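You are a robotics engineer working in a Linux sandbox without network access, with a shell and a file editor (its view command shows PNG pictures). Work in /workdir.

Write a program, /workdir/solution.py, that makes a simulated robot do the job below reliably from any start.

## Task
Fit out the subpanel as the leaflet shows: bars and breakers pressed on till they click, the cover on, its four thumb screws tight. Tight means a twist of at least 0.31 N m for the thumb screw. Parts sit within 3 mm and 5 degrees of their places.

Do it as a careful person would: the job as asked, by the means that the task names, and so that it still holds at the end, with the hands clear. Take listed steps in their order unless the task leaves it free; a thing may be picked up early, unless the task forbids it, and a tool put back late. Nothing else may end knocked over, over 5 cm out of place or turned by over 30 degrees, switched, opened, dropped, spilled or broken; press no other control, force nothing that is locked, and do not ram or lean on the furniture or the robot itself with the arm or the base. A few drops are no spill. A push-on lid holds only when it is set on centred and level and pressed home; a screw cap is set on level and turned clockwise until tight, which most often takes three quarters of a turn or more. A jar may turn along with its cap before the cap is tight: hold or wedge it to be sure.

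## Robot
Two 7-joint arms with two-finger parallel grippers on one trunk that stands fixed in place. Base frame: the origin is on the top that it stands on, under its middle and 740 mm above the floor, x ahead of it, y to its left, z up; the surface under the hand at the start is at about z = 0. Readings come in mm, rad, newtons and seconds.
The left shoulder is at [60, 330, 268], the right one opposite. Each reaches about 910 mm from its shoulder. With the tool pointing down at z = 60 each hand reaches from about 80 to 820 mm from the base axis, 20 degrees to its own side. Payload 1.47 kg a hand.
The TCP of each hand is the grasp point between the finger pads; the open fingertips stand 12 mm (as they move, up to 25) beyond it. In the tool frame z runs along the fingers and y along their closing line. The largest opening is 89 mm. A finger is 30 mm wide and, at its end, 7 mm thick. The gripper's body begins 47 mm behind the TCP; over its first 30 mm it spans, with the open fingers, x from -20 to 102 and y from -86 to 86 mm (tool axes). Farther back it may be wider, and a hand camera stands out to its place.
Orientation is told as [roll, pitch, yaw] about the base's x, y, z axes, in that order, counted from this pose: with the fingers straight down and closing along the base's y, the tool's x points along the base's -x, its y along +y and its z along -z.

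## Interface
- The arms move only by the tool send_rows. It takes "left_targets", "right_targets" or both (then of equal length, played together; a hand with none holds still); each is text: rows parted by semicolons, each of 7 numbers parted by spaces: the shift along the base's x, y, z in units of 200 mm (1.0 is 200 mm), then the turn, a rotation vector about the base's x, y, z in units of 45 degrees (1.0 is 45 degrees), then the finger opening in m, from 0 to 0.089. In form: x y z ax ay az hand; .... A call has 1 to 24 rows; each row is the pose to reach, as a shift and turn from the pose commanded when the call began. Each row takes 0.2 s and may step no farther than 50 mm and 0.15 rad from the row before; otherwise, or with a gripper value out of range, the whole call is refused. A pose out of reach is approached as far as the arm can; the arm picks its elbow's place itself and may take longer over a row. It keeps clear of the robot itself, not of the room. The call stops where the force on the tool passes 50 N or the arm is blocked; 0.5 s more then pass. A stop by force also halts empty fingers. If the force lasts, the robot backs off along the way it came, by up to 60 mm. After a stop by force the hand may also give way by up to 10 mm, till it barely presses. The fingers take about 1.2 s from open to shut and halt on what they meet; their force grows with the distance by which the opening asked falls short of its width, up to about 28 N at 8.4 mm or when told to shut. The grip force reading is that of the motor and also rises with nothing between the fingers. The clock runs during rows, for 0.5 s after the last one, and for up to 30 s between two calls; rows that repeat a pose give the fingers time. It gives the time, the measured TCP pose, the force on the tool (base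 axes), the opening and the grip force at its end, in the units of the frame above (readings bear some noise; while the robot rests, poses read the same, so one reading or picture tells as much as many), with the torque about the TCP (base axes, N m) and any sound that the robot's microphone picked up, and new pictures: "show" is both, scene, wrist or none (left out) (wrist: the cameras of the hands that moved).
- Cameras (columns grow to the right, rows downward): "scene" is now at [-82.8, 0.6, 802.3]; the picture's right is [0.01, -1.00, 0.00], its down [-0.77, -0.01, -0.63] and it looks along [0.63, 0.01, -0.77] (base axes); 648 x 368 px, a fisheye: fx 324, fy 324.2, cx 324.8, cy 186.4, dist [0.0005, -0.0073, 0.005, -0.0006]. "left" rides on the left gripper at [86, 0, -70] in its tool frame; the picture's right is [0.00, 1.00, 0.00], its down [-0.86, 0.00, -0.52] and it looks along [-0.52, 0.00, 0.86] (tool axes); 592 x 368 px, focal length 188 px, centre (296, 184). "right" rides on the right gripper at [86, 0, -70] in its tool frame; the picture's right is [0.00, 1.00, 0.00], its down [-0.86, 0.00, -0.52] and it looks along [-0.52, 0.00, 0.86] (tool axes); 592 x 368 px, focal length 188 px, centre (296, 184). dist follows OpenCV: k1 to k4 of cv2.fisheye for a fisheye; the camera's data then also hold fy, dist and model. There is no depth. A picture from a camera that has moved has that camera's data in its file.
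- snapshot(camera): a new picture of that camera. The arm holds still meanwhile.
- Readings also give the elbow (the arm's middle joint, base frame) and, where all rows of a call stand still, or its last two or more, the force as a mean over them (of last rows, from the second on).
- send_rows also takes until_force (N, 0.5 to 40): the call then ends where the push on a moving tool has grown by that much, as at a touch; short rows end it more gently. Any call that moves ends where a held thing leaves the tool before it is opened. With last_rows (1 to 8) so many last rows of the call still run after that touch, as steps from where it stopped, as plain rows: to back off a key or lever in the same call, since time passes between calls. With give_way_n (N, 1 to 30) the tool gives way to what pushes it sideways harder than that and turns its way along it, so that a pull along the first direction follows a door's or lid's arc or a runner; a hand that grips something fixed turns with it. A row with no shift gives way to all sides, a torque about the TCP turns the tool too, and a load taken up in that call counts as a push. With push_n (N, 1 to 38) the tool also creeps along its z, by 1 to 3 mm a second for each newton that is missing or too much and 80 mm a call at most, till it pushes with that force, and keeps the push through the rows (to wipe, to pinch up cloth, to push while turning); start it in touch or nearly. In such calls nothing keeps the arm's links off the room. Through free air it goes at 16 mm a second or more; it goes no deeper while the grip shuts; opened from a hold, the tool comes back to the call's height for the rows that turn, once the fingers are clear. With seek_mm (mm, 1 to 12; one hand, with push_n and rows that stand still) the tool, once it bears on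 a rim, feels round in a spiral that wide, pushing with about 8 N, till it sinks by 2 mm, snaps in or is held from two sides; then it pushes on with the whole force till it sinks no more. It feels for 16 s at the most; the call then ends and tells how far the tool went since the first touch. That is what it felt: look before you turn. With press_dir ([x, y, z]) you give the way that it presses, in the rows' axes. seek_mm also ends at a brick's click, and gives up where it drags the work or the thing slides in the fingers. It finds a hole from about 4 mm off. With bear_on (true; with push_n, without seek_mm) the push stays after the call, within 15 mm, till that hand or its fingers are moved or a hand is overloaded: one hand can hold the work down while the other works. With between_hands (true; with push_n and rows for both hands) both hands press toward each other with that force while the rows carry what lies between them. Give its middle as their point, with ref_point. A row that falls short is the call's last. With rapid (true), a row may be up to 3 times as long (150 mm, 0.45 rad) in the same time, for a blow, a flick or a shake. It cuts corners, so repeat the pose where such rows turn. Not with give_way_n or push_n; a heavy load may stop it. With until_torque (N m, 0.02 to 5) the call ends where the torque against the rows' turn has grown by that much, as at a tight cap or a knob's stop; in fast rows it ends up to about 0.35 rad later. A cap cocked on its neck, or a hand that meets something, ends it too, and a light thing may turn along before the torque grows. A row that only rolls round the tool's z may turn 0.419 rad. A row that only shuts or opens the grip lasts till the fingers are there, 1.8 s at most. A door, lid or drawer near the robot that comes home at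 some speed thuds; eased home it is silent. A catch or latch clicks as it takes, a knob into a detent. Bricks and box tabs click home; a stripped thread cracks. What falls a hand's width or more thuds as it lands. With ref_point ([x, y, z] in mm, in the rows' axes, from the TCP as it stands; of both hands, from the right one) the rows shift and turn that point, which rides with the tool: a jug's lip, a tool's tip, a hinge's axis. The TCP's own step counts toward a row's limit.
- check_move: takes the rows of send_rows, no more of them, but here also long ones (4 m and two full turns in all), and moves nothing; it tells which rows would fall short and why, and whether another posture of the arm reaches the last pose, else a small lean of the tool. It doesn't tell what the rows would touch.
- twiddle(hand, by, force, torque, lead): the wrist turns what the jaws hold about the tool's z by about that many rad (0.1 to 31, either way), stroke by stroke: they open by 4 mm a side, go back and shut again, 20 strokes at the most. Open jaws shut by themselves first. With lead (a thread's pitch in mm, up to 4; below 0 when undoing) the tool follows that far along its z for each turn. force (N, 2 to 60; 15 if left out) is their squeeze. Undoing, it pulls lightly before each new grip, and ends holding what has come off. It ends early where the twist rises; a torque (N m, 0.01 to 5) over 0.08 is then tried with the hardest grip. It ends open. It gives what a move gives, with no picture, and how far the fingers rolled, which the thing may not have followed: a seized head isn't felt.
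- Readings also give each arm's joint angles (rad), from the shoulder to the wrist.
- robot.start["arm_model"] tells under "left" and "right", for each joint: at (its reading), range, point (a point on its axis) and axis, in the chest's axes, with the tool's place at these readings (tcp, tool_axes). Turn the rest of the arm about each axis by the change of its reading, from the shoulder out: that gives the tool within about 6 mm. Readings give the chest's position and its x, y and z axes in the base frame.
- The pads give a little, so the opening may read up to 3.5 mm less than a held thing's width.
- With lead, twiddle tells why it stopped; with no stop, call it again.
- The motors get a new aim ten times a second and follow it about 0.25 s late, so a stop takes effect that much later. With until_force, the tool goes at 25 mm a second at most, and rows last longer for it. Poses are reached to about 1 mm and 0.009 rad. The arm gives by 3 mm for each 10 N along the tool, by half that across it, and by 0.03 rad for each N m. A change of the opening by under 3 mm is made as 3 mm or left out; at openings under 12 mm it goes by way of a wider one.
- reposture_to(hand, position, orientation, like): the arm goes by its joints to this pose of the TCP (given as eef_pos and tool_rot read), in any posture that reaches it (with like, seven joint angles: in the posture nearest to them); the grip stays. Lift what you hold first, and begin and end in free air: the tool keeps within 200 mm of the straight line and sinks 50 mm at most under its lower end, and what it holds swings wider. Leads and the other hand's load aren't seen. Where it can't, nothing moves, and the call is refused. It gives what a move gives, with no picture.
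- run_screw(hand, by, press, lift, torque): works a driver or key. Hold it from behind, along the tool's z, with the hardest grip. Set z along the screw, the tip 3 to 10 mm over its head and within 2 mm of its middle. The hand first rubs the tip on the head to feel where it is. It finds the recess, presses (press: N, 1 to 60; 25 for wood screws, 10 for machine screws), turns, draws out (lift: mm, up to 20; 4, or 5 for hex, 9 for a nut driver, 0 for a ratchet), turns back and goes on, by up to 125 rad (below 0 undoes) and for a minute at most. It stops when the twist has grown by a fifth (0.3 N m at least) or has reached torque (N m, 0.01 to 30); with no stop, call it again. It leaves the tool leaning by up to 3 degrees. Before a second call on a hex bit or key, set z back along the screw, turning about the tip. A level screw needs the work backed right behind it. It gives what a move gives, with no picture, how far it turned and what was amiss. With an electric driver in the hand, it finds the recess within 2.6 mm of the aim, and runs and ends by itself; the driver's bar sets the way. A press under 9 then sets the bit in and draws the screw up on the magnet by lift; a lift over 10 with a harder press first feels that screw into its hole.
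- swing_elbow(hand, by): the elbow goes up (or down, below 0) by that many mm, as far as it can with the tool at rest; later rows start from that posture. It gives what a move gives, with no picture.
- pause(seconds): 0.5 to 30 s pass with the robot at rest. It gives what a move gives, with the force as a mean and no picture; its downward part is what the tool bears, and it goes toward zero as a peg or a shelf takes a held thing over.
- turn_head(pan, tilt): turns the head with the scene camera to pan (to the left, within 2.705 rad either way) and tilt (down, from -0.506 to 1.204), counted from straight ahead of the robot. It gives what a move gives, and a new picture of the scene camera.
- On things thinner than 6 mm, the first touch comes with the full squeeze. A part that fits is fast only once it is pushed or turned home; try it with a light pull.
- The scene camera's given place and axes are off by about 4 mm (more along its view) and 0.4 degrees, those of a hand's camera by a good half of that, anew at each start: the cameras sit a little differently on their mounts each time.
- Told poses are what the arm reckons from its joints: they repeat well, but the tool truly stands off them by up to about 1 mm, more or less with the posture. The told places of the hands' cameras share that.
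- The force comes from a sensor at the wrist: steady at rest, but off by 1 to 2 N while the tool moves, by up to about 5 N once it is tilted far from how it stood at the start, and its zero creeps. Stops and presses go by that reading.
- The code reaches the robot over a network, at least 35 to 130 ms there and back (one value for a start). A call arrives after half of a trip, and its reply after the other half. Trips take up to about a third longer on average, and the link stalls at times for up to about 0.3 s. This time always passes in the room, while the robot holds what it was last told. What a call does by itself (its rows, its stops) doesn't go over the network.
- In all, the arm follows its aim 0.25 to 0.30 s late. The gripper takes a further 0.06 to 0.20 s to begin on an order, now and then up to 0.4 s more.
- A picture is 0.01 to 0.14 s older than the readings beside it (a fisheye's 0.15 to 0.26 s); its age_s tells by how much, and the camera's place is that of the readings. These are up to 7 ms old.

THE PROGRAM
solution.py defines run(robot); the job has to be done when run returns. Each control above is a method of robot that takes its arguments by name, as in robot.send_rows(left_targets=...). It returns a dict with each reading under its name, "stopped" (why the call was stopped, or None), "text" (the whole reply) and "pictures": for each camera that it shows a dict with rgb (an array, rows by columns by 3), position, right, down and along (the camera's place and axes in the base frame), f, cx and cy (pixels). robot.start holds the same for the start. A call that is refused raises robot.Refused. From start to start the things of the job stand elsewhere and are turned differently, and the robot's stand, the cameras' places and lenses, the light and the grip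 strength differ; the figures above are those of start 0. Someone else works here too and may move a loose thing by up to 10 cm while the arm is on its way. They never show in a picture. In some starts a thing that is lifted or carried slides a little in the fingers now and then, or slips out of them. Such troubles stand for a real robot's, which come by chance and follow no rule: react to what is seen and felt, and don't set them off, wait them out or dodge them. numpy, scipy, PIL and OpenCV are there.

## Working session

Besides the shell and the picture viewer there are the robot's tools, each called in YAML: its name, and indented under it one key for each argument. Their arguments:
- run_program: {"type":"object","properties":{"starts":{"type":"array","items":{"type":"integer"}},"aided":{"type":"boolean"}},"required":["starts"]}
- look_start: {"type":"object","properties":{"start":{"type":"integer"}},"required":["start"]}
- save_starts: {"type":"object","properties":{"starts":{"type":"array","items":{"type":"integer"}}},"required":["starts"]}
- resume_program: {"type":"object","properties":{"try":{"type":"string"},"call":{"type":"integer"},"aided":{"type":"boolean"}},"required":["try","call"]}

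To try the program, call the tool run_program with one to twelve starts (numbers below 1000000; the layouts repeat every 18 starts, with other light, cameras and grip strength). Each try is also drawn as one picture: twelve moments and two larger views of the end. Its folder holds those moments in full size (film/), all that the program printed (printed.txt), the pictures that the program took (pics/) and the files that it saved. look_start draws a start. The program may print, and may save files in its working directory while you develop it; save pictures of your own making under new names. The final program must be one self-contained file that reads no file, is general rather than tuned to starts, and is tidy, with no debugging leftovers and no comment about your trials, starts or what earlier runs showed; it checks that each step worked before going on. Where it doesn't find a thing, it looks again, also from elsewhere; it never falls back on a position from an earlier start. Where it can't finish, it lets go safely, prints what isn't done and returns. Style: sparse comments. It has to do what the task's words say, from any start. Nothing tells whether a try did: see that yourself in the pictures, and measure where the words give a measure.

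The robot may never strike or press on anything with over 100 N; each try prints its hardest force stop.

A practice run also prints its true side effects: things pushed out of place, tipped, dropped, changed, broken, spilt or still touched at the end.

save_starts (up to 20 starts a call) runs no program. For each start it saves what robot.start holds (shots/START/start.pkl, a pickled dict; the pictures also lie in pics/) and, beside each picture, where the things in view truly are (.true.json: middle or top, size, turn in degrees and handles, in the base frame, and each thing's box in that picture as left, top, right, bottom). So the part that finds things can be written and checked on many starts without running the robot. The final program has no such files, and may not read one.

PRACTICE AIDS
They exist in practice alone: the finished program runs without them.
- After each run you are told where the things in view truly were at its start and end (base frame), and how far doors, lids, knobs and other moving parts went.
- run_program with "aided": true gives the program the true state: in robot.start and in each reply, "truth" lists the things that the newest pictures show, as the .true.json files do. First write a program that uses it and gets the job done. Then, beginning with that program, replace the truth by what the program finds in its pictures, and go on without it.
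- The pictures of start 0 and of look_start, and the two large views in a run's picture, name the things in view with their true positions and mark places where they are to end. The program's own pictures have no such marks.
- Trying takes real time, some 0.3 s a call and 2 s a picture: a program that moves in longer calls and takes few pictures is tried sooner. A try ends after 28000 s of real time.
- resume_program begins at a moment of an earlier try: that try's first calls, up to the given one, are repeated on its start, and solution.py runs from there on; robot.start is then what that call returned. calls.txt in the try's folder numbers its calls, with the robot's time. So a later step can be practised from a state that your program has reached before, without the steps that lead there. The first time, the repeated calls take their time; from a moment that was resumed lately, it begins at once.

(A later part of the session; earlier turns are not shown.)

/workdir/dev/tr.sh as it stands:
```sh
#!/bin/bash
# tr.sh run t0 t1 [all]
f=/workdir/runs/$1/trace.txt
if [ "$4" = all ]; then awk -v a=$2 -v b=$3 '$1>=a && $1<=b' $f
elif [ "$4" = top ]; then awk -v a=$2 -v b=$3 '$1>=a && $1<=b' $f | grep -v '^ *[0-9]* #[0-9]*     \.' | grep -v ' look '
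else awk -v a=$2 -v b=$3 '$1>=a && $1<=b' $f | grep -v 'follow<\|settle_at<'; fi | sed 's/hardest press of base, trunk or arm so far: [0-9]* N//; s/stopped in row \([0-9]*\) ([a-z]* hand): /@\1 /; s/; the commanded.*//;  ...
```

```bash
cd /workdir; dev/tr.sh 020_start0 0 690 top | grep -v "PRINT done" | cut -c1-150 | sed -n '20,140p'
```

```text
 54 #38 screw [386.2 118.2 0 ] tilt 0 yaw -0.0
 54 #38 copper [653.2 145.4 17.7] tilt 0 yaw -0.1
 54 #38 silver [678 317.9 14.7] tilt 20 yaw -45.8
 54 #38 INSTALL silver [-72 45 29.6]
 72 #42 INSPECT silver [679.3 319.4 20.2] -> [675.4 320 18.2] tilt 26 yaw -52.6 cpu 1
 72 #42 PLAN silver [675.4 320 18.2] tilt 26 yaw -52.6 -> [425.2 -75.1 29.6] tilt 0 yaw -179.8 left cost 38 w 12 op 24 rel 17 g [ 0 12.3 25.1] leans 2
 80 #46 fit pick d [0.7 0.3 0 ] turn [ 0 0 0.5] m 0.86
 100 #55 in_hand d [-0.2 0 0.1] turn [0 0 0] m 0.75
 100 #55 fit track_box d [-0.6 -0.1 0 ] turn [0 0 0.1] m 0.78
 121 #68 INSTALL copper [ 74 -45 29.6]
 129 #74 INSPECT copper [653.2 145.4 23.5] -> [653.1 145.2 17.7] tilt 0 yaw 0.5 cpu 1
 129 #74 PLAN copper [653.1 145.2 17.7] tilt 0 yaw 0.5 -> [ 571 -164.6 29.6] tilt 0 yaw 0.3 left cost 45 w 12 op 24 rel 17 g [ 0 12 28.9] leans 7 8 cp
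 137 #78 fit pick d [0 -0.4 0 ] turn [ 0 0 -0.3] m 0.87
 153 #86 in_hand d [ 0.7 0 -0.2] turn [ 0 -0.2 0 ] m 0.84
 153 #86 fit track_box d [ 0.7 -0.8 0 ] turn [ 0 0 -0.2] m 0.88
 178 #100 INSTALL white [ 0 38.1 14.2]
 178 #100 PLAN white [401 162.8 17.7] tilt 0 yaw 0.3 -> [497.3 -82.7 14.2] tilt 0 yaw 0.2 right cost 1 w 44 op 56 rel 54 g [ 0 0 63.9] leans 0 0 cpu 0
 183 #104 fit pick d [0.7 1.4 0 ] turn [0 0 0.3] m 0.74
 200 #112 in_hand d [-0.3 0 0 ] turn [ 0 -1 0] m 0.57
 200 #112 fit track_box d [1.6 1.2 0 ] turn [0 0 0.2] m 0.79
 226 #125 INSTALL white [ 0 -38.1 14.2]
 226 #125 PLAN white [515.2 316.6 17.7] tilt 0 yaw 0.1 -> [ 499.3 -157.7 14.2] tilt 0 yaw 0.4 left cost 8 w 44 op 56 rel 54 g [ 0 0 63.9] leans 0 0 cp
 236 #130 fit pick d [ 0.6 -0.2 0 ] turn [0 0 0.2] m 0.83
 254 #138 in_hand d [-1 0 3.1] turn [0 -1.4 0 ] m 0.74
 254 #138 fit track_box d [-1.4 -0.2 0 ] turn [ 0 0 -0.1] m 0.81
 282 #153 INSTALL green [ 0 -101.6 14.2]
 282 #153 PLAN green [400.5 295.9 17.7] tilt 0 yaw 0.3 -> [ 498.1 -221.4 14.2] tilt 0 yaw 0.3 right cost 17 w 44 op 56 rel 54 g [ 0 -2.5 65.7] leans 7
 293 #158 fit pick d [0.4 0.7 0 ] turn [0 0 0.4] m 0.73
 310 #166 in_hand d [-0.3 0 0.1] turn [ 0 0 0] m 0.47
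 310 #166 fit track_box d [ 0.1 -0.3 0 ] turn [0 0 0.2] m 0.85
 336 #180 INSTALL red [ 0 -63.5 14.2]
 336 #180 PLAN red [516.5 100.5 17.7] tilt 0 yaw 0.5 -> [ 498.2 -183.6 14.2] tilt 0 yaw 0.4 right cost 21 w 44 op 56 rel 54 g [ 0 0 66.9] leans 0 0 cp
 343 #184 fit pick d [0 0.1 0 ] turn [0 0 0.3] m 0.68
 361 #192 in_hand d [0 0 -0.1] turn [0 0.6 0 ] m 0.50
 361 #192 fit track_box d [ 0.1 -0.3 0 ] turn [0 0 0] m 0.80
 384 #205 INSTALL red [ 0 -12.7 14.2]
 384 #205 PLAN red [401.2 99.8 17.7] tilt 0 yaw 0.2 -> [ 497.9 -133 14.2] tilt 0 yaw 0.4 right cost 5 w 44 op 56 rel 54 g [ 0 8 63.9] leans 0 0 cpu 0.
 389 #209 fit pick d [0.9 1.3 0 ] turn [ 0 0 -0.2] m 0.72
 405 #217 in_hand d [ 0.4 0 -0.1] turn [0 0.2 0 ] m 0.50
 405 #217 fit track_box d [1.1 0.7 0 ] turn [ 0 0 0] m 0.80
 432 #231 INSTALL red [ 0 88.9 14.2]
 432 #231 PLAN red [515.8 208.5 17.7] tilt 0 yaw 0.4 -> [498.3 -30.8 14.2] tilt 0 yaw 0.4 left cost 4 w 44 op 56 rel 54 g [ 0 0 63.9] leans 0 0 cpu 0.
 441 #236 fit pick d [0.4 0.2 0 ] turn [ 0 0 -0.1] m 0.81
 456 #244 in_hand d [-0.4 0 0 ] turn [0 0 0] m 0.65
 456 #244 fit track_box d [-0.7 -0.4 0 ] turn [ 0 0 -0.2] m 0.91
 483 #258 INSTALL blue [ 0 12.7 14.2]
 483 #258 PLAN blue [516.1 154.5 17.7] tilt 0 yaw 0.4 -> [ 498 -107.4 14.2] tilt 0 yaw 0.2 left cost 21 w 44 op 56 rel 54 g [ 0 0 66.9] leans 0 0 cpu 
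 490 #262 fit pick d [0.2 0 0 ] turn [ 0 0 0] m 0.83
 508 #270 in_hand d [ 1 0 5.6] turn [ 0 0.5 0 ] m 0.55
 508 #270 fit track_box d [-0.7 0.3 0 ] turn [ 0 0 0] m 0.79
 533 #285 INSTALL blue [ 0 63.5 14.2]
 533 #285 PLAN blue [400.6 226 17.7] tilt 0 yaw 0.5 -> [497.2 -56.3 14.2] tilt 0 yaw 0.2 left cost 24 w 44 op 56 rel 54 g [ 0 0 66.9] leans 0 0 cpu 1.
 540 #289 fit pick d [0.7 0.6 0 ] turn [ 0 0 -0.5] m 0.80
 557 #297 in_hand d [-0.8 0 0.2] turn [0 -0.3 0 ] m 0.55
 557 #297 fit track_box d [ 0.6 -0.3 0 ] turn [ 0 0 0] m 0.83
 588 #315 INSTALL blue [ 0 114.3 14.2]
 588 #315 PLAN blue [515.7 262.8 17.7] tilt 0 yaw 0.2 -> [497.6 -5.8 14.2] tilt 0 yaw 0.2 left cost 5 w 44 op 56 rel 54 g [ 0 8 63.9] leans 0 0 cpu 0.
 595 #319 fit pick d [ 0.4 -0.4 0 ] turn [ 0 0 0] m 0.79
 612 #327 in_hand d [0.9 0 0.1] turn [ 0 0.1 0 ] m 0.51
 612 #327 fit track_box d [ 0 -0.1 0 ] turn [0 0 0] m 0.90
 641 #343 INSTALL cover
 650 #348 fit track_box d [1.2 0.4 0 ] turn [0 0 0.2] m 0.84
 656 #352 fit locate_cover d [ 0.1 0.5 -0.6] turn [-0.1 -0.2 0 ] m 0.90
 656 #352 COVER [ 501.9 -487.1 20 ] tilt 0 yaw 84.1
 663 #356 fit pick_cover d [0 -0.2 0 ] turn [0 0 0.2] m 0.76
 675 #362 fit cover_in_hand d [-0.9 1.7 -1.4] turn [ 0.9 1 -2 ] m 0.28
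 675 #362 fit cover_in_hand d [-3 -1.6 -0.2] turn [-0.4 -0.2 0.1] m 0.29
 675 #362 fit cover_in_hand d [ 0.3 -4.2 0 ] turn [-0.7 1 3.8] m 0.38
 675 #362 fit cover_in_hand d [-0.1 0.4 4.7] turn [ 0.6 0.5 0 ] m 0.84
 675 #362 fit cover_in_hand d [-0.1 0.4 1 ] turn [ 0.6 -5.5 -0.1] m 0.82
 675 #362 fit cover_in_hand d [1.8 1.9 1 ] turn [ 0.5 4 -3.4] m 0.29
 678 #364 fit cover_in_hand d [-10.8 -0.1 3.4] turn [ 0.1 -0.2 0 ] m 0.87
 678 #364 fit cover_in_hand d [-2.8 -0.1 -3.2] turn [ 0.1 -6.2 0 ] m 0.84
 678 #364 fit cover_in_hand d [1.4 2.3 1.4] turn [ 0.1 0.3 -1.1] m 0.14
 678 #364 fit cover_in_hand d [-1.6 -1.1 0.7] turn [ 0.6 -0.8 1.1] m 0.13
 678 #364 fit cover_in_hand d [-2.3 -0.1 -2.6] turn [ 1.9 -2.4 0.8] m 0.13
 678 #364 fit cover_in_hand d [-0.3 -0.1 4.1] turn [0.1 5.8 0 ] m 0.93
 682 #367 PRINT cover: the right hand does not get to [ 562 -162 152]; trying again
 682 #367 LET GO
```

View /workdir/runs/020_start0/film.png

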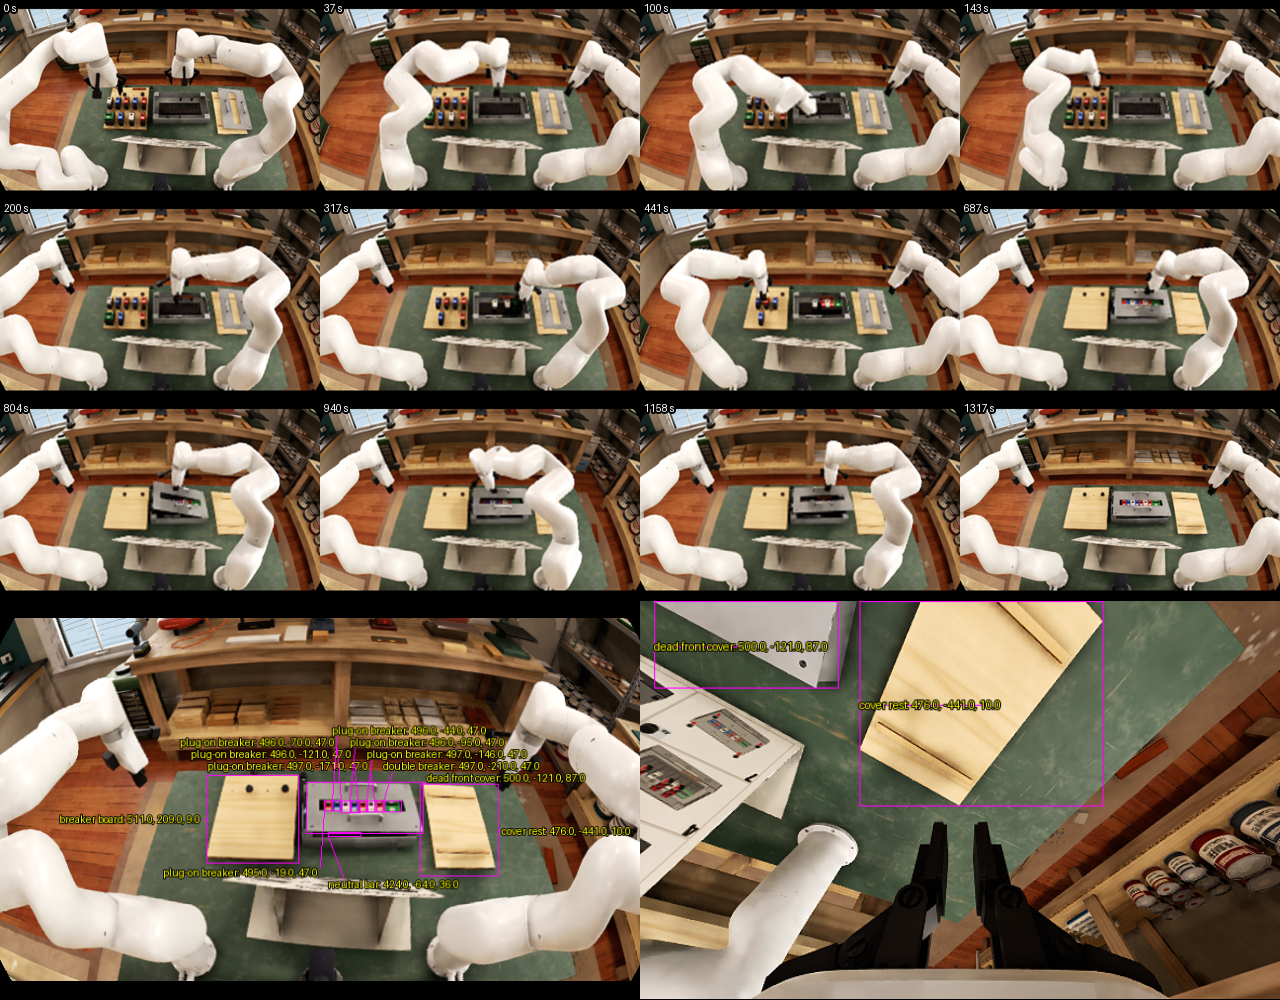

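```bash
cd /workdir && dev/tr.sh 020_start0 660 700 all | grep -v "fit cover_in_hand.*m 0.[0-5]" | cut -c1-220; echo; dev/tr.sh 020_start10 750 785 all | grep -v "fit cover_in_hand.*m 0.[0-5]" | cut -c1-220; grep -n "does not get" -B3 runs/020_start{0,10,2}/trace.txt | cut -c1-420
```

```text
 661 #354  r grip<travel<pick_cover<install_cover [ 542.6 -429 129.2] ln [0 0] yaw 174 F [-0.2 -0.6 -0.4] op 36.0 J [ 11 12 -24 120 6 48 -10]
 663 #355  r ease_to<travel<pick_cover<install_cover [ 542.7 -429.9 97.8] ln [0 0] yaw 174 F [-0.8 -0.9 -0.2] op 36.0 J [ 10 16 -23 122 8 44 -12]
 663 #356 look 45 r pick_cover<install_cover
 663 #356 fit pick_cover d [0 -0.2 0 ] turn [0 0 0.2] m 0.76
 664 #357  r swing<pick_cover<install_cover [ 542.7 -429.9 93.3] ln [0 0] yaw 174 F [-0.4 -0.8 -0.5] op 36.0 J [ 10 16 -23 122 9 43 -12]
 669 #358  r ease_to<pick_cover<install_cover [ 542.5 -429.5 48.3] ln [0 0] yaw 174 F [-0.3 -0.3 -0.3] op 36.0 J [ 9 22 -21 123 12 37 -14]
 671 #359  r grip<pick_cover<install_cover [ 542.6 -429 48.5] ln [0 0] yaw 174 F [-0.6 1 -0.2] op 9.9 J [ 9 22 -21 123 12 37 -14]
 673 #360  r ease_to<lift<pick_cover<install_cover [ 543 -428.6 62.8] ln [0 0] yaw 174 F [-0.1 -0.5 -4.8] op 9.9 J [ 9 20 -21 123 11 39 -13]
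 675 #361  r rise<lift<pick_cover<install_cover [ 542.1 -429.7 133.4] ln [0 0] yaw 174 F [-0.2 -0.8 -5.1] op 9.9 J [ 11 12 -23 120 6 49 -10]
 675 #362 look 46 r pick_cover<install_cover
 675 #362 fit cover_in_hand d [-0.1 0.4 4.7] turn [ 0.6 0.5 0 ] m 0.84
 675 #362 fit cover_in_hand d [-0.1 0.4 1 ] turn [ 0.6 -5.5 -0.1] m 0.82
 678 #363  r rise<pick_cover<install_cover [ 542.7 -429.2 200.3] ln [0 0] yaw 174 F [-0.4 -0.8 -5.2] op 9.9 J [ 11 6 -23 115 3 59 -8]
 678 #364 look 47 r pick_cover<install_cover
 678 #364 fit cover_in_hand d [-10.8 -0.1 3.4] turn [ 0.1 -0.2 0 ] m 0.87
 678 #364 fit cover_in_hand d [-2.8 -0.1 -3.2] turn [ 0.1 -6.2 0 ] m 0.84
 678 #364 fit cover_in_hand d [-0.3 -0.1 4.1] turn [0.1 5.8 0 ] m 0.93
 679 #365  r put_cover<install_cover [ 542.4 -429.1 215.8] ln [0 0] yaw 174 F [-0.5 -0.5 -5.2] op 9.9 J [ 11 5 -23 114 2 61 -7]
 681 #366  r swing<travel<put_cover<install_cover [ 568 -292.8 208.6] ln [ 9 -1] yaw 134 F [-0.8 0 -5.7] op 9.9 J [ 18 8 -18 111 14 61 40]
 682 #367  r swing<travel<put_cover<install_cover [ 566.4 -175.7 156.9] ln [18 1] yaw 91 F [ 0.8 -19.3 0.9] op 13.9 J [ 30 15 -21 112 28 55 83]
 682 #367 PRINT cover: the right hand does not get to [ 562 -162 152]; trying again
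 682 #367 LET GO
 687 #368  r ease_to<let_go<install_cover [ 562.4 -162 111.4] ln [18 1] yaw 90 F [-0.5 0.9 -2.8] op 9.9 heard: pop J [ 30 19 -18 115 32 48 80]
 689 #369  r ease_to<let_go<install_cover [ 561.3 -161.5 105.3] ln [18 1] yaw 90 F [-1.3 0.4 -4.1] T [ -20 -240 -170] op 9.6 @6 TOUCH
 690 #370  r grip<release<let_go<install_cover [ 561.4 -161.6 105.7] ln [18 1] yaw 91 F [-0.8 -0.3 -1.8] op 15.2 J [ 29 19 -18 116 33 47 79]
 691 #371  r rise<let_go<install_cover [ 561.5 -161.7 131.4] ln [18 1] yaw 91 F [-0.8 -0.5 -1.9] op 15.2 J [ 30 17 -19 115 31 50 81]
 694 #372  r swing<travel<view_from<locate_cover [ 481.7 -487.7 300.3] ln [ 0 0] yaw 180 F [-0.6 -0.3 -0.7] op 15.2 J [ 3 -6 -23 111 -2 75 -19]
 696 #373  r grip<travel<view_from<locate_cover [ 481.9 -487.6 300.2] ln [0 0] yaw 180 F [-0.4 -0.5 -0.5] op 88.7 J [ 3 -6 -23 111 -2 75 -19]
 696 #374 look 48 r view_from<locate_cover<install_cover
 697 #375  r swing<travel<view_from<locate_cover [ 478.6 -489.7 300.3] ln [ 0 0] yaw 180 F [-0.3 -0.6 -0.5] op 88.7 J [ 3 -6 -23 112 -2 74 -19]
 697 #376 look 49 r view_from<locate_cover<install_cover
 700 #377  r swing<travel<view_from<locate_cover [ 479.2 -320.9 300.4] ln [0 0] yaw 180 F [-0.2 -0.8 -0.4] op 88.7 J [ 25 -12 -21 117 -5 74 5]
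 700 #378 look 50 r view_from<locate_cover<install_cover

 751 #381  r grip<travel<pick_cover<install_cover [ 493.3 -556.9 129.5] ln [ 0 -3] yaw 103 F [-0.4 -0.3 -0.1] op 36.4 J [ -7 10 -21 123 8 46 44]
 753 #382  r ease_to<travel<pick_cover<install_cover [ 493.2 -556.9 91.9] ln [ 0 -3] yaw 103 F [-0.2 -0.4 0.1] op 36.4 J [ -8 14 -21 125 10 40 42]
 753 #383 look 53 r pick_cover<install_cover
 753 #383 fit pick_cover d [ 0.6 -0.4 0 ] turn [0 0 -0.2] m 0.73
 754 #384  r swing<pick_cover<install_cover [ 493.7 -557.3 87.1] ln [ 0 -3] yaw 103 F [-0.2 -0.3 0.6] op 36.4 J [ -8 15 -20 125 11 39 41]
 759 #385  r ease_to<pick_cover<install_cover [ 493.8 -557.8 41.4] ln [ 0 -3] yaw 103 F [-0.7 -0.4 0.3] op 36.4 J [-10 21 -18 126 15 33 38]
 761 #386  r grip<pick_cover<install_cover [ 493.4 -557.8 42.1] ln [ 1 -3] yaw 103 F [-1 -0.2 1.2] op 10.1 J [-10 21 -18 126 15 33 38]
 762 #387  r ease_to<lift<pick_cover<install_cover [ 492.8 -557.4 45.1] ln [ 1 -2] yaw 103 F [-0.3 -0.7 -4 ] T [ 70 90 -40] op 10.1 @6 TOUCH
 763 #388  r lift<pick_cover<install_cover [ 493.9 -557.7 43.9] ln [ 1 -2] yaw 103 F [-0.6 -1.1 -4 ] op 10.1 J [-10 21 -18 125 15 34 38]
 766 #389  r ease_to<lift<pick_cover<install_cover [ 493.5 -557.5 56.8] ln [ 0 -3] yaw 103 F [-0.3 -0.5 -4.4] op 10.1 J [ -9 19 -19 126 13 35 39]
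 768 #390  r rise<lift<pick_cover<install_cover [ 493.2 -558 136.1] ln [ 0 -3] yaw 103 F [-0.5 0.2 -5.5] op 10.1 J [ -7 9 -21 123 7 46 44]
 768 #391 look 54 r pick_cover<install_cover
 768 #391 fit cover_in_hand d [0.8 0.1 4.1] turn [-0.4 4.6 -0.3] m 0.93
 768 #391 fit cover_in_hand d [-1.9 0.1 0.6] turn [-0.4 -1.4 -0.3] m 0.94
 768 #391 fit cover_in_hand d [-0.3 0.1 -3 ] turn [-0.4 -7.4 -0.2] m 0.85
 769 #392  r rise<pick_cover<install_cover [ 494 -557.7 151.7] ln [ 0 -3] yaw 103 F [-0.5 -0.4 -4.9] op 10.1 J [ -7 8 -22 122 6 49 45]
 769 #393 look 55 r pick_cover<install_cover
 769 #393 fit cover_in_hand d [ 0.1 0.1 -0.1] turn [0 0.2 0 ] m 0.93
 769 #393 fit cover_in_hand d [-3 0.1 -3.5] turn [ 0 -5.8 0 ] m 0.93
 769 #393 fit cover_in_hand d [2.8 0.1 3.6] turn [0 6.2 0 ] m 0.92
 770 #394  r put_cover<install_cover [ 493.6 -557.9 166.7] ln [ 0 -3] yaw 103 F [-0.2 0.1 -5.2] op 10.1 J [ -7 7 -22 121 5 51 45]
 772 #395  r swing<travel<put_cover<install_cover [ 437.2 -162.5 152.3] ln [ 5 -1] yaw 87 F [ -0.9 -17.1 1.6] op 13.1 heard: pop, pop, pop J [ 41 -7 -18 138 3 46 114]
 772 #395 PRINT cover: the right hand does not get to [ 436 -156 150]; trying again
 772 #395 LET GO
 777 #396  r ease_to<let_go<install_cover [ 436.6 -160.4 111.3] ln [ 5 -1] yaw 87 F [ 0.1 -12.2 0.3] op 12.8 J [ 41 -2 -18 141 6 39 110]
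 778 #397  r ease_to<let_go<install_cover [ 436.8 -158 106.6] ln [ 6 -1] yaw 88 F [-0.2 -0.1 -0.8] T [ 200 -120 -30] op 9.5 @6 TOUCH
 780 #398  r grip<release<let_go<install_cover [ 436.7 -158.2 106.5] ln [ 6 -1] yaw 88 F [-0.5 -0.4 -0.4] op 14.8 J [ 41 -1 -18 141 7 37 109]
 781 #399  r rise<let_go<install_cover [ 437 -159.4 128.3] ln [ 5 -1] yaw 88 F [-0.7 -0.2 -0.1] op 14.8 J [ 40 -4 -17 140 5 41 111]
 784 #400  r swing<travel<view_from<locate_cover [ 526.5 -509.3 299.9] ln [0 0] yaw 180 F [-0.2 -0.3 -0.3] op 14.8 J [ 1 5 -23 100 2 76 -22]
runs/020_start0/trace.txt-473- 679 #365     . r put_cover<install_cover [ 542.4 -429.1  215.8] ln [-0. -0.] yaw 174 F [-0.5 -0.5 -5.2] op 9.9 J [ 11   5 -23 114   2  61  -7]
runs/020_start0/trace.txt-474- 681 #366     . r swing<travel<put_cover<install_cover [ 568.  -292.8  208.6] ln [ 9. -1.] yaw 134 F [-0.8  0.  -5.7] op 9.9 J [ 18   8 -18 111  14  61  40]
runs/020_start0/trace.txt-475- 682 #367     . r swing<travel<put_cover<install_cover [ 566.4 -175.7  156.9] ln [18.  1.] yaw 91 F [  0.8 -19.3   0.9] op 13.9 J [ 30  15 -21 112  28  55  83]
runs/020_start0/trace.txt:476: 682 #367 PRINT cover: the right hand does not get to [ 562. -162.  152.]; trying again
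--
runs/020_start10/trace.txt-540- 769 #393   fit cover_in_hand d [2.8 0.1 3.6] turn [0.  6.2 0. ] m 0.92
runs/020_start10/trace.txt-541- 770 #394     . r put_cover<install_cover [ 493.6 -557.9  166.7] ln [ 0. -3.] yaw 103 F [-0.2  0.1 -5.2] op 10.1 J [ -7   7 -22 121   5  51  45]
runs/020_start10/trace.txt-542- 772 #395     . r swing<travel<put_cover<install_cover [ 437.2 -162.5  152.3] ln [ 5. -1.] yaw 87 F [ -0.9 -17.1   1.6] op 13.1 heard: pop, pop, pop J [ 41  -7 -18 138   3  46 114]
runs/020_start10/trace.txt:543: 772 #395 PRINT cover: the right hand does not get to [ 436. -156.  150.]; trying again
--
runs/020_start2/trace.txt-734-1113 #574     . r tighten [ 581.3 -268.5   89.4] ln [ 0. -0.] yaw -33 F [ 0.1 -1.1 -0.8] T [ 50.   0. -20.] op 24.3 the right upper arm leant on something, up to 35 N stopped: the arm was blocked (upper arm on something outside); the commanded pose is now the measured one fingers rolled: 3.142 strokes: 3 J [ 72  72 -89 109  74  83 177]
runs/020_start2/trace.txt-735-1114 #575     . r tighten [ 581.5 -268.    90.7] ln [ 1. -1.] yaw -33 F [-0.3 -1.1 -0.9] T [150. -30.   0.] op 39.5 the right upper arm leant on something, up to 49 N stopped in row 2 (right hand): the arm was blocked (upper arm on something outside); the commanded pose is now the measured one J [ 72  73 -89 109  75  84 176]
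runs/020_start2/trace.txt-736-1116 #576     . r swing<tighten [ 572.5 -266.8   79.5] ln [13.  2.] yaw 10 F [-6.  10.2 10.6] T [410.  10. 120.] op 42.9 the right upper arm leant on something, up to 41 N stopped (right hand): the force on the tool passed its limit at 55 N (the readings are from after the stop); the commanded pose is now the measured one J [ 63  54 -75 110  67  76 131]
runs/020_start2/trace.txt:737:1116 #576 PRINT screw: the right hand does not get to [ 581. -269.  123.]; trying again
```

```bash
cd /workdir && dev/tr.sh 020_start2 1075 1125 all | cut -c1-330; echo; dev/tr.sh 020_start5 800 902 all | cut -c1-330
```

```text
1085 #573  r tighten [ 581 -268.5 89.8] ln [ 1 -1] yaw -3 F [-0.3 -0.9 -0.9] op 37.6 fingers rolled: 19.024 strokes: 7 J [ 41 25 -37 115 21 46 175]
1113 #574  r tighten [ 581.3 -268.5 89.4] ln [ 0 0] yaw -33 F [ 0.1 -1.1 -0.8] T [ 50 0 -20] op 24.3 the right upper arm leant on something, up to 35 N stopped: the arm was blocked (upper ar
1114 #575  r tighten [ 581.5 -268 90.7] ln [ 1 -1] yaw -33 F [-0.3 -1.1 -0.9] T [150 -30 0] op 39.5 the right upper arm leant on something, up to 49 N @2 the arm was blocked (upper arm on so
1116 #576  r swing<tighten [ 572.5 -266.8 79.5] ln [13 2] yaw 10 F [-6 10.2 10.6] T [410 10 120] op 42.9 the right upper arm leant on something, up to 41 N stopped (right hand): the force on
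1116 #576 PRINT screw: the right hand does not get to [ 581 -269 123]; trying again
1116 #576 LET GO
1118 #577  r rise<let_go [ 572.5 -273.4 127.9] ln [12 3] yaw 9 F [-0.2 -0.9 -0.9] op 39.9 J [ 64 50 -80 108 62 80 135]
1119 #578  r rise<travel<view_from<refind_box [ 572.7 -273.4 134.4] ln [12 3] yaw 9 F [-0.2 -1.1 -1 ] op 39.9 J [ 65 50 -81 108 61 81 135]
1121 #579  r swing<travel<view_from<refind_box [ 498.4 -202.8 158.9] ln [ 9 17] yaw 90 F [-0.4 -0.8 -0.5] op 39.9 heard: pop J [ 30 14 -21 111 17 73 91]
1123 #580  r swing<travel<view_from<refind_box [ 477.5 -119.9 240.1] ln [0 0] yaw -180 F [-0.3 -1.3 -0.9] op 39.9 J [ 36 -1 -10 116 0 65 27]
1125 #581  r grip<travel<view_from<refind_box [ 477.5 -120.2 239.9] ln [0 0] yaw -180 F [-0.3 -1 -0.8] op 88.9 J [ 36 -1 -10 116 0 65 27]
1125 #582 look 82 r view_from<refind_box
1125 #582 fit track_box d [-2.8 2.8 0 ] turn [0 0 0.9] m 0.47
1125 #582 fit track_box d [-3 8.9 0 ] turn [0 0 9] m 0.76

 859 #416  r tighten [ 580.9 -267.4 90.7] ln [0 0] yaw -4 F [0.3 0.3 0 ] op 37.2 fingers rolled: 19.024 strokes: 7 J [ 42 26 -39 114 22 48 175]
 885 #417  r tighten [ 579.8 -266.9 89.9] ln [0 0] yaw -33 F [ 0.6 -0.4 0.1] T [-110 0 30] op 24.8 the right upper arm leant on something, up to 38 N stopped: the arm was blocked (upper arm 
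 886 #418  r tighten [ 580.6 -266.9 91.4] ln [1 0] yaw -33 F [ 0.2 0.1 -0.1] T [-10 20 10] op 39.7 the right upper arm leant on something, up to 30 N @2 the arm was blocked (upper arm on som
 890 #419  r swing<tighten [ 580.2 -267.3 123.2] ln [ 0 0] yaw -173 F [0.3 0.1 0 ] op 39.7 the right upper arm leant on something, up to 27 N heard: pop J [ 28 18 -23 113 9 50 -7]
 890 #420 look 59 r tighten
 890 #420 fit tighten d [ 0 0 0] turn [ 0 0 0] m 0.00
 890 #420 PRINT screw: it does not turn down tight; trying again
 890 #420 LET GO
 891 #421  r rise<let_go [ 580.5 -267.3 128.6] ln [ 0 0] yaw -173 F [0.2 0.3 0 ] op 39.7 J [ 28 18 -23 113 9 51 -6]
 894 #422  r swing<travel<view_from<refind_box [ 478.1 -119.7 239.9] ln [ 0 0] yaw -180 F [0.2 0.3 0.2] op 39.7 J [ 42 -1 -16 116 0 65 27]
 896 #423  r grip<travel<view_from<refind_box [ 478 -119.8 239.8] ln [ 0 0] yaw -180 F [0.3 0.3 0.1] op 88.7 J [ 42 -1 -16 116 0 65 27]
 896 #424 look 60 r view_from<refind_box
 896 #424 fit track_box d [ 1 -0.6 0 ] turn [0 0 0.5] m 0.07
 896 #424 fit track_box d [-50.2 -10.2 0 ] turn [ 0 0 12.4] m 0.38
 897 #425  r swing<travel<view_from<refind_box [478 -60 239.6] ln [0 0] yaw -180 F [0.3 0.1 0.1] op 88.7 J [ 55 5 -23 109 2 66 31]
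 897 #426 look 61 r view_from<refind_box
 897 #426 fit track_box d [ 1.1 -0.3 0 ] turn [ 0 0 -0.5] m 0.13
 897 #426 fit track_box d [-47.6 3 0 ] turn [ 0 0 14.1] m 0.22
 899 #427  r swing<travel<view_from<refind_box [ 476.8 -178.6 240.2] ln [0 0] yaw 180 F [ 0.2 0.3 -0.2] op 88.7 J [ 48 -6 -27 121 -3 65 22]
 899 #428 look 62 r view_from<refind_box
 899 #428 fit track_box d [-0.5 -0.2 0 ] turn [0 0 0.4] m 0.08
 899 #428 fit track_box d [-49 -14.1 0 ] turn [ 0 0 12.8] m 0.34
 899 #428 PRINT thumb screw 1: the box is not where it was
 899 #428 PRINT not done: thumb screw 1, thumb screw 2, thumb screw 3, thumb screw 4, all breakers latched
 899 #428 LET GO
 902 #429  r swing<travel<park [ 419.4 -470 280.2] ln [0 0] yaw -150 F [ 0.2 0.2 -0.1] op 88.7 J [ 4 -19 -22 126 -7 72 -45]
 902 #429 END
```

```bash
cd /workdir && grep -h "strokes" runs/020_start*/trace.txt | sed 's/hardest press of base, trunk or arm so far: [0-9]* N//; s/  */ /g' | sed 's/the commanded pose is now the measured one//; s/stopped: the twist at the wrist rose to the torque asked for/TIGHT/' | cut -c1-230 | head -80
```

```text
 820 #418 . r tighten [ 581.2 -268.4 90.9] ln [ 0. -0.] yaw -3 F [ 1. 0.9 -0.1] op 37.6 fingers rolled: 19.024 strokes: 7 J [ 42 25 -38 114 21 48 175]
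 866 #419 . r tighten [ 581.3 -268.1 90. ] ln [-0. 0.] yaw 149 F [0.9 0.8 0.1] T [-100. 130. 0.] op 37.6 fingers rolled: 6.318 strokes: 5 TIGHT J [ 16 21 -9 114 4 45 35]
1036 #474 . r tighten [ 415.3 -268.4 92. ] ln [0. 0.] yaw 39 F [ 1.3 0.2 -0.1] op 37.6 fingers rolled: 18.326 strokes: 7 J [ 0 -7 10 150 3 37 149]
1083 #475 . r tighten [ 415.3 -268.5 90.3] ln [0. 0.] yaw -141 F [ 0.9 0.4 -0.2] T [-40. 140. 0.] op 37.2 fingers rolled: 6.912 strokes: 5 TIGHT J [ 9 -7 0 150 1 37 -29]
1202 #509 . l tighten [580.2 27.2 90.8] ln [ 1. -1.] yaw -31 F [-0.9 0.4 0.7] op 37.6 fingers rolled: 18.85 strokes: 7 J [ 2 39 36 93 -28 57 -164]
1248 #510 . l tighten [579.8 27.6 90.5] ln [ 1. -1.] yaw 126 F [-0.9 0.3 1.1] T [ -40. -100. -20.] op 37.6 fingers rolled: 6.318 strokes: 5 TIGHT J [ 22 34 10 94 -8 53 -19]
1430 #571 . l tighten [413.7 27.3 92.9] ln [1. 0.] yaw -11 F [-0.9 0.4 0.8] op 37.6 fingers rolled: 18.326 strokes: 7 J [ 14 12 27 128 -9 42 -144]
1478 #572 . l tighten [413.6 27.5 91.9] ln [ 1. -0.] yaw 121 F [-0.7 0.2 0.9] T [-30. -90. -20.] op 37.6 fingers rolled: 7.802 strokes: 5 TIGHT J [ 24 11 17 128 -6 41 -14]
 805 #415 . r tighten [ 581.9 -168.1 89.8] ln [-0. -1.] yaw 7 F [ 0.1 -0.5 0. ] op 37.5 fingers rolled: 19.024 strokes: 7 J [ 50 29 -36 109 22 49 175]
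 850 #416 . r tighten [ 580.6 -168.2 88.9] ln [-0. -1.] yaw 176 F [0.4 0. 0.1] T [20. 70. 0.] op 37.5 fingers rolled: 6.318 strokes: 5 TIGHT J [ 21 23 -4 111 2 45 20]
 973 #451 . l tighten [ 414.1 -168. 90.5] ln [ 0. -0.] yaw -55 F [-0.3 -0.4 -0.8] op 37.5 fingers rolled: 18.85 strokes: 7 J [ 23 43 42 89 -32 59 -162]
1018 #452 . l tighten [ 414.2 -168.2 90.2] ln [-0. -0.] yaw 97 F [-0.2 -0.4 -1.4] T [ 50. -50. 20.] op 37.5 fingers rolled: 6.336 strokes: 5 TIGHT J [ 40 36 18 91 -13 54 -21]
1147 #488 . l tighten [580.9 127.7 90.9] ln [ 0. -0.] yaw -2 F [ 0.1 -0.5 -1.3] op 37.5 fingers rolled: 18.5 strokes: 7 J [ -5 29 30 105 -19 50 -148]
1192 #489 . l tighten [580.7 127.6 90.8] ln [0. 0.] yaw 171 F [ 0.1 -0.8 -1.2] T [100. -10. 10.] op 37.5 fingers rolled: 7.261 strokes: 5 TIGHT J [ 19 26 3 105 -2 49 14]
1407 #573 . l tighten [414.4 127.6 91.3] ln [ 0. -1.] yaw -1 F [ 0.1 -0.9 -1.2] op 37.5 fingers rolled: 18.326 strokes: 7 J [ 18 1 12 141 -1 38 -150]
1453 #574 . l tighten [413.2 128.6 90.4] ln [ 0. -1.] yaw 119 F [ 0. -1.1 -1.1] T [150. -20. 40.] op 36.9 fingers rolled: 8.098 strokes: 5 TIGHT J [ 17 1 14 142 -2 36 -29]
1279 #649 . r tighten [ 580.9 -217.7 89.8] ln [1. 0.] yaw 2 F [-0.3 0.4 -0.2] op 37.4 fingers rolled: 19.024 strokes: 7 J [ 45 27 -36 111 21 49 175]
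1324 #650 . r tighten [ 581.1 -217.5 89.1] ln [1. 1.] yaw 173 F [-0.2 0.4 -0.3] T [-50. -30. 10.] op 37.4 fingers rolled: 6.318 strokes: 5 TIGHT J [ 16 22 -5 112 4 46 16]
1441 #684 . l tighten [ 413.9 -218.1 92. ] ln [-0. -1.] yaw -47 F [ 0. -0.4 0.2] op 37.1 fingers rolled: 18.675 strokes: 7 J [ 33 50 38 75 -32 65 -154]
1488 #685 . l tighten [ 414.3 -218. 91.7] ln [-0. -0.] yaw 91 F [-0.1 -0.6 0. ] T [100. -20. 0.] op 36.4 fingers rolled: 6.493 strokes: 5 TIGHT J [ 46 45 16 76 -13 60 -25]
1606 #718 . l tighten [579. 78.5 92.4] ln [-0. -0.] yaw -37 F [ 0. -0.7 -0.1] op 37.4 fingers rolled: 19.024 strokes: 7 J [ -8 36 41 100 -28 54 -173]
1651 #719 . l tighten [579.8 78.3 91.9] ln [-1. 0.] yaw 135 F [ 0. -0.6 0.1] T [90. 0. 0.] op 37.4 fingers rolled: 6.318 strokes: 5 TIGHT J [ 16 29 11 101 -6 50 -15]
1770 #753 . l tighten [413.8 77.9 90.5] ln [ 0. -1.] yaw -6 F [-0.1 -0.9 -0.3] op 37.4 fingers rolled: 18.326 strokes: 7 J [ 16 6 20 135 -4 39 -147]
1816 #754 . l tighten [413.4 77.9 89.2] ln [ 1. -1.] yaw 176 F [-0.4 -0.6 -0.1] T [ 80. -60. 0.] op 37.4 fingers rolled: 6.912 strokes: 5 TIGHT J [ 23 6 12 135 -4 39 35]
1060 #507 . r tighten [ 580.8 -268. 90.6] ln [ 1. -0.] yaw -4 F [0. 0.2 0.6] op 37.5 fingers rolled: 19.024 strokes: 7 J [ 41 25 -37 114 21 47 175]
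1114 #508 . r tighten [ 580.6 -267.9 90.3] ln [ 0. -0.] yaw 173 F [-0.6 0.1 -0.1] T [ 0. -110. 0.] op 37.5 fingers rolled: 6.318 strokes: 6 TIGHT J [ 13 20 -6 115 4 45 11]
1295 #561 . r tighten [ 415. -268.8 90.5] ln [ 0. -0.] yaw 39 F [ 0. -0.1 1.3] op 37.5 fingers rolled: 18.326 strokes: 7 J [ 0 -7 10 150 3 37 149]
1342 #562 . r tighten [ 414.9 -268.9 89.7] ln [0. 0.] yaw -142 F [-0.3 0.3 1.1] T [-30. -90. 0.] op 37.5 fingers rolled: 6.912 strokes: 5 TIGHT J [ 9 -7 0 150 0 37 -28]
1463 #596 . l tighten [578.5 28.6 90.2] ln [0. 0.] yaw -31 F [ 0.2 -0.1 -0.2] op 37.5 fingers rolled: 18.85 strokes: 7 J [ 1 39 36 93 -27 57 -164]
1509 #597 . l tighten [578.5 28.4 89.7] ln [1. 1.] yaw 170 F [ 0.2 0.1 -0.4] T [-10. 40. -20.] op 37.5 fingers rolled: 6.737 strokes: 5 TIGHT J [28 34 3 93 -2 54 22]
1666 #654 . l tighten [412. 27.2 90.4] ln [1. 0.] yaw -12 F [0.1 0.7 0.3] op 37.5 fingers rolled: 18.326 strokes: 7 J [ 14 12 27 128 -9 42 -144]
1712 #655 . l tighten [411.8 27.8 89. ] ln [ 1. -0.] yaw 108 F [0. 0.6 0.3] T [-90. 0. -20.] op 37.5 fingers rolled: 8.255 strokes: 5 TIGHT J [ 23 12 18 128 -7 41 -26]
 889 #466 . r tighten [ 579.8 -217.9 89.8] ln [-1. -0.] yaw 2 F [0.4 0.7 0.3] op 37.6 fingers rolled: 19.024 strokes: 7 J [ 48 27 -39 112 22 48 175]
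 934 #467 . r tighten [ 579.4 -217.8 89.1] ln [-1. -1.] yaw 172 F [0.4 0.6 0.9] T [-90. 80. 10.] op 37.6 fingers rolled: 6.301 strokes: 5 TIGHT J [ 18 22 -5 113 1 45 20]
1105 #534 . l tighten [ 413.3 -218. 90.1] ln [ 1. -1.] yaw -48 F [ 0. 0. -0.5] op 37.6 fingers rolled: 18.675 strokes: 7 J [ 33 51 38 74 -32 65 -154]
1150 #535 . l tighten [ 413. -217.8 89.8] ln [ 1. -1.] yaw 94 F [ 0.2 0.2 -0.9] T [-40. 30. 0.] op 37.6 fingers rolled: 6.493 strokes: 5 TIGHT J [ 47 45 15 75 -13 61 -21]
1327 #598 . l tighten [580.3 77.3 90.4] ln [ 0. -0.] yaw -37 F [ 0.1 0. -1.1] op 37.6 fingers rolled: 19.024 strokes: 7 J [ -8 37 41 99 -29 55 -173]
1374 #599 . l tighten [580.3 77.2 90.1] ln [ 0. -0.] yaw 112 F [-0.2 0.1 -1.1] T [-20. -40. 0.] op 37.6 fingers rolled: 6.702 strokes: 5 TIGHT J [ 13 30 15 100 -10 51 -35]
1763 #738 . r tighten [415.4 79. 90.6] ln [-0. -1.] yaw 39 F [0.1 0.2 0.5] op 37.6 fingers rolled: 19.024 strokes: 7 J [ 84 28 -38 110 22 49 175]
1808 #739 . r tighten [415.4 79. 90.2] ln [-0. -1.] yaw -162 F [0.2 0.1 0.8] T [-10. 50. 0.] op 37.2 fingers rolled: 6.318 strokes: 5 TIGHT J [ 53 23 -5 110 1 47 31]
1085 #573 . r tighten [ 581. -268.5 89.8] ln [ 1. -1.] yaw -3 F [-0.3 -0.9 -0.9] op 37.6 fingers rolled: 19.024 strokes: 7 J [ 41 25 -37 115 21 46 175]
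1113 #574 . r tighten [ 581.3 -268.5 89.4] ln [ 0. -0.] yaw -33 F [ 0.1 -1.1 -0.8] T [ 50. 0. -20.] op 24.3 the right upper arm leant on something, up to 35 N stopped: the arm was blocked (upper arm on something outside);  fingers
1188 #617 . r tighten [ 580.5 -257.9 92.2] ln [-0. -0.] yaw 59 F [-0.3 -1.1 -0.9] T [160. -30. 0.] op 37.6 fingers rolled: 2.409 strokes: 3 TIGHT J [ 45 26 -40 114 22 48 113]
1312 #651 . l tighten [ 413.5 -261.5 90.4] ln [-0. 0.] yaw -39 F [-0.1 -0.1 0.1] op 37.6 fingers rolled: 18.5 strokes: 7 J [ 43 58 32 58 -28 70 -149]
1358 #652 . l tighten [ 414. -260.7 89.4] ln [-0. -0.] yaw 77 F [-0.5 0.1 0.2] T [ 0. -90. 0.] op 37.6 fingers rolled: 6.999 strokes: 5 TIGHT J [ 50 54 15 60 -14 67 -38]
1472 #685 . l tighten [573.6 38.4 91.3] ln [ 1. -0.] yaw -30 F [-0.3 0.4 0.5] op 37.6 fingers rolled: 18.85 strokes: 7 J [ -1 38 38 96 -28 56 -163]
1519 #686 . l tighten [573.9 38.8 90.6] ln [ 0. -0.] yaw 126 F [0. 0.2 0.7] T [-10. -20. 10.] op 37.6 fingers rolled: 6.318 strokes: 5 TIGHT J [ 20 32 12 97 -8 52 -19]
1691 #746 . l tighten [408.2 35.2 89.5] ln [ 1. -0.] yaw -10 F [0.1 0.2 0.7] op 37.6 fingers rolled: 18.326 strokes: 7 J [ 15 11 25 130 -8 41 -144]
1738 #747 . l tighten [408.2 35. 88.2] ln [ 1. -0.] yaw 110 F [-0.1 0.1 0.8] T [ 0. -30. 10.] op 37.6 fingers rolled: 8.238 strokes: 5 TIGHT J [ 23 10 18 130 -7 41 -24]
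 859 #416 . r tighten [ 580.9 -267.4 90.7] ln [0. 0.] yaw -4 F [0.3 0.3 0. ] op 37.2 fingers rolled: 19.024 strokes: 7 J [ 42 26 -39 114 22 48 175]
 885 #417 . r tighten [ 579.8 -266.9 89.9] ln [0. 0.] yaw -33 F [ 0.6 -0.4 0.1] T [-110. 0. 30.] op 24.8 the right upper arm leant on something, up to 38 N stopped: the arm was blocked (upper arm on something outside);  fingers ro
 844 #424 . r tighten [ 580.4 -217.8 89.5] ln [ 1. -0.] yaw 2 F [-0.2 0.2 0.1] op 37.6 fingers rolled: 19.024 strokes: 7 J [ 45 26 -36 112 21 48 175]
 889 #425 . r tighten [ 580.1 -217.9 88.5] ln [1. 0.] yaw 172 F [-0.4 0.3 0.5] T [-40. -50. 20.] op 37.6 fingers rolled: 6.318 strokes: 5 TIGHT J [ 16 22 -5 113 4 45 17]
1005 #459 . l tighten [ 414.9 -218. 91.7] ln [ 0. -0.] yaw -47 F [-0.4 -0.6 0. ] op 37.6 fingers rolled: 18.675 strokes: 7 J [ 33 50 38 75 -31 65 -154]
1050 #460 . l tighten [ 415.1 -218.1 89.8] ln [0. 0.] yaw 94 F [-0.4 -0.9 0. ] T [160. -60. -10.] op 37.6 the left upper arm leant on something, up to 7 N fingers rolled: 6.493 strokes: 5 TIGHT J [ 46 45 16 75 -12 61 -23]
1164 #493 . l tighten [581.1 77.8 89.5] ln [-0. -0.] yaw -36 F [-0.5 -1.1 -0.3] op 37.6 the left upper arm leant on something, up to 9 N fingers rolled: 19.024 strokes: 7 J [ -8 37 40 100 -28 54 -172]
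1210 #494 . l tighten [580.8 78.2 89.2] ln [ 0. -0.] yaw 132 F [-0.5 -1. -0.3] T [160. -80. 0.] op 37.6 the left upper arm leant on something, up to 6 N fingers rolled: 6.301 strokes: 5 TIGHT J [ 16 30 11 100 -8 50 -18]
1324 #527 . l tighten [414. 77.9 91.2] ln [ 1. -0.] yaw -5 F [-0.7 -0.9 -0.5] op 37.6 fingers rolled: 18.326 strokes: 7 J [ 15 6 20 135 -5 40 -146]
1370 #528 . l tighten [414.1 77.9 90.2] ln [ 1. -0.] yaw 170 F [-0.7 -1.2 -0.3] T [ 210. -100. 0.] op 36.7 fingers rolled: 6.894 strokes: 5 TIGHT J [ 23 6 13 134 -4 40 29]
1027 #551 . r tighten [ 580.1 -168.2 91.4] ln [-0. -0.] yaw 7 F [-0.2 0.4 0.5] op 37.7 fingers rolled: 19.024 strokes: 7 J [ 51 29 -38 109 22 50 176]
1065 #552 . r tighten [ 579.8 -168.4 91.1] ln [-0. -0.] yaw 43 F [-0.1 0.2 0.5] T [-40. -10. 0.] op 36.9 fingers rolled: 5.585 strokes: 4 TIGHT J [ 44 27 -30 109 17 48 143]
1184 #586 . l tighten [ 415.1 -167.7 91.7] ln [ 0. -0.] yaw -55 F [-0.8 0.5 0.6] op 36.4 fingers rolled: 18.85 strokes: 7 J [ 23 44 42 89 -32 60 -161]
1231 #587 . l tighten [ 415. -167.7 90.6] ln [ 0. -0.] yaw 90 F [-0.5 0.2 0.5] T [ -50. -100. 10.] op 36.9 fingers rolled: 6.72 strokes: 5 TIGHT J [ 39 37 19 91 -14 55 -26]
1351 #621 . l tighten [580.6 128. 91.1] ln [ 1. -1.] yaw -1 F [0.1 0.7 0.5] op 37.7 fingers rolled: 18.5 strokes: 7 J [ -5 29 30 105 -20 50 -147]
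1396 #622 . l tighten [581.4 128.1 90.3] ln [ 1. -1.] yaw 139 F [-0.4 0.9 0.7] T [-160. -70. 20.] op 37.7 fingers rolled: 6.842 strokes: 5 TIGHT J [ 14 26 8 106 -6 48 -15]
1612 #707 . l tighten [416.1 128.7 90.2] ln [ 1. -0.] yaw 0 F [-1. 1.3 0.7] op 37.7 fingers rolled: 18.326 strokes: 7 J [ 17 2 13 140 -2 38 -149]
1668 #708 . l tighten [416.3 128.9 88.3] ln [0. 0.] yaw 179 F [-1. 1.3 0.6] T [-210. -160. 30.] op 37.7 fingers rolled: 7.173 strokes: 6 TIGHT J [ 18 2 12 140 -1 38 29]
```

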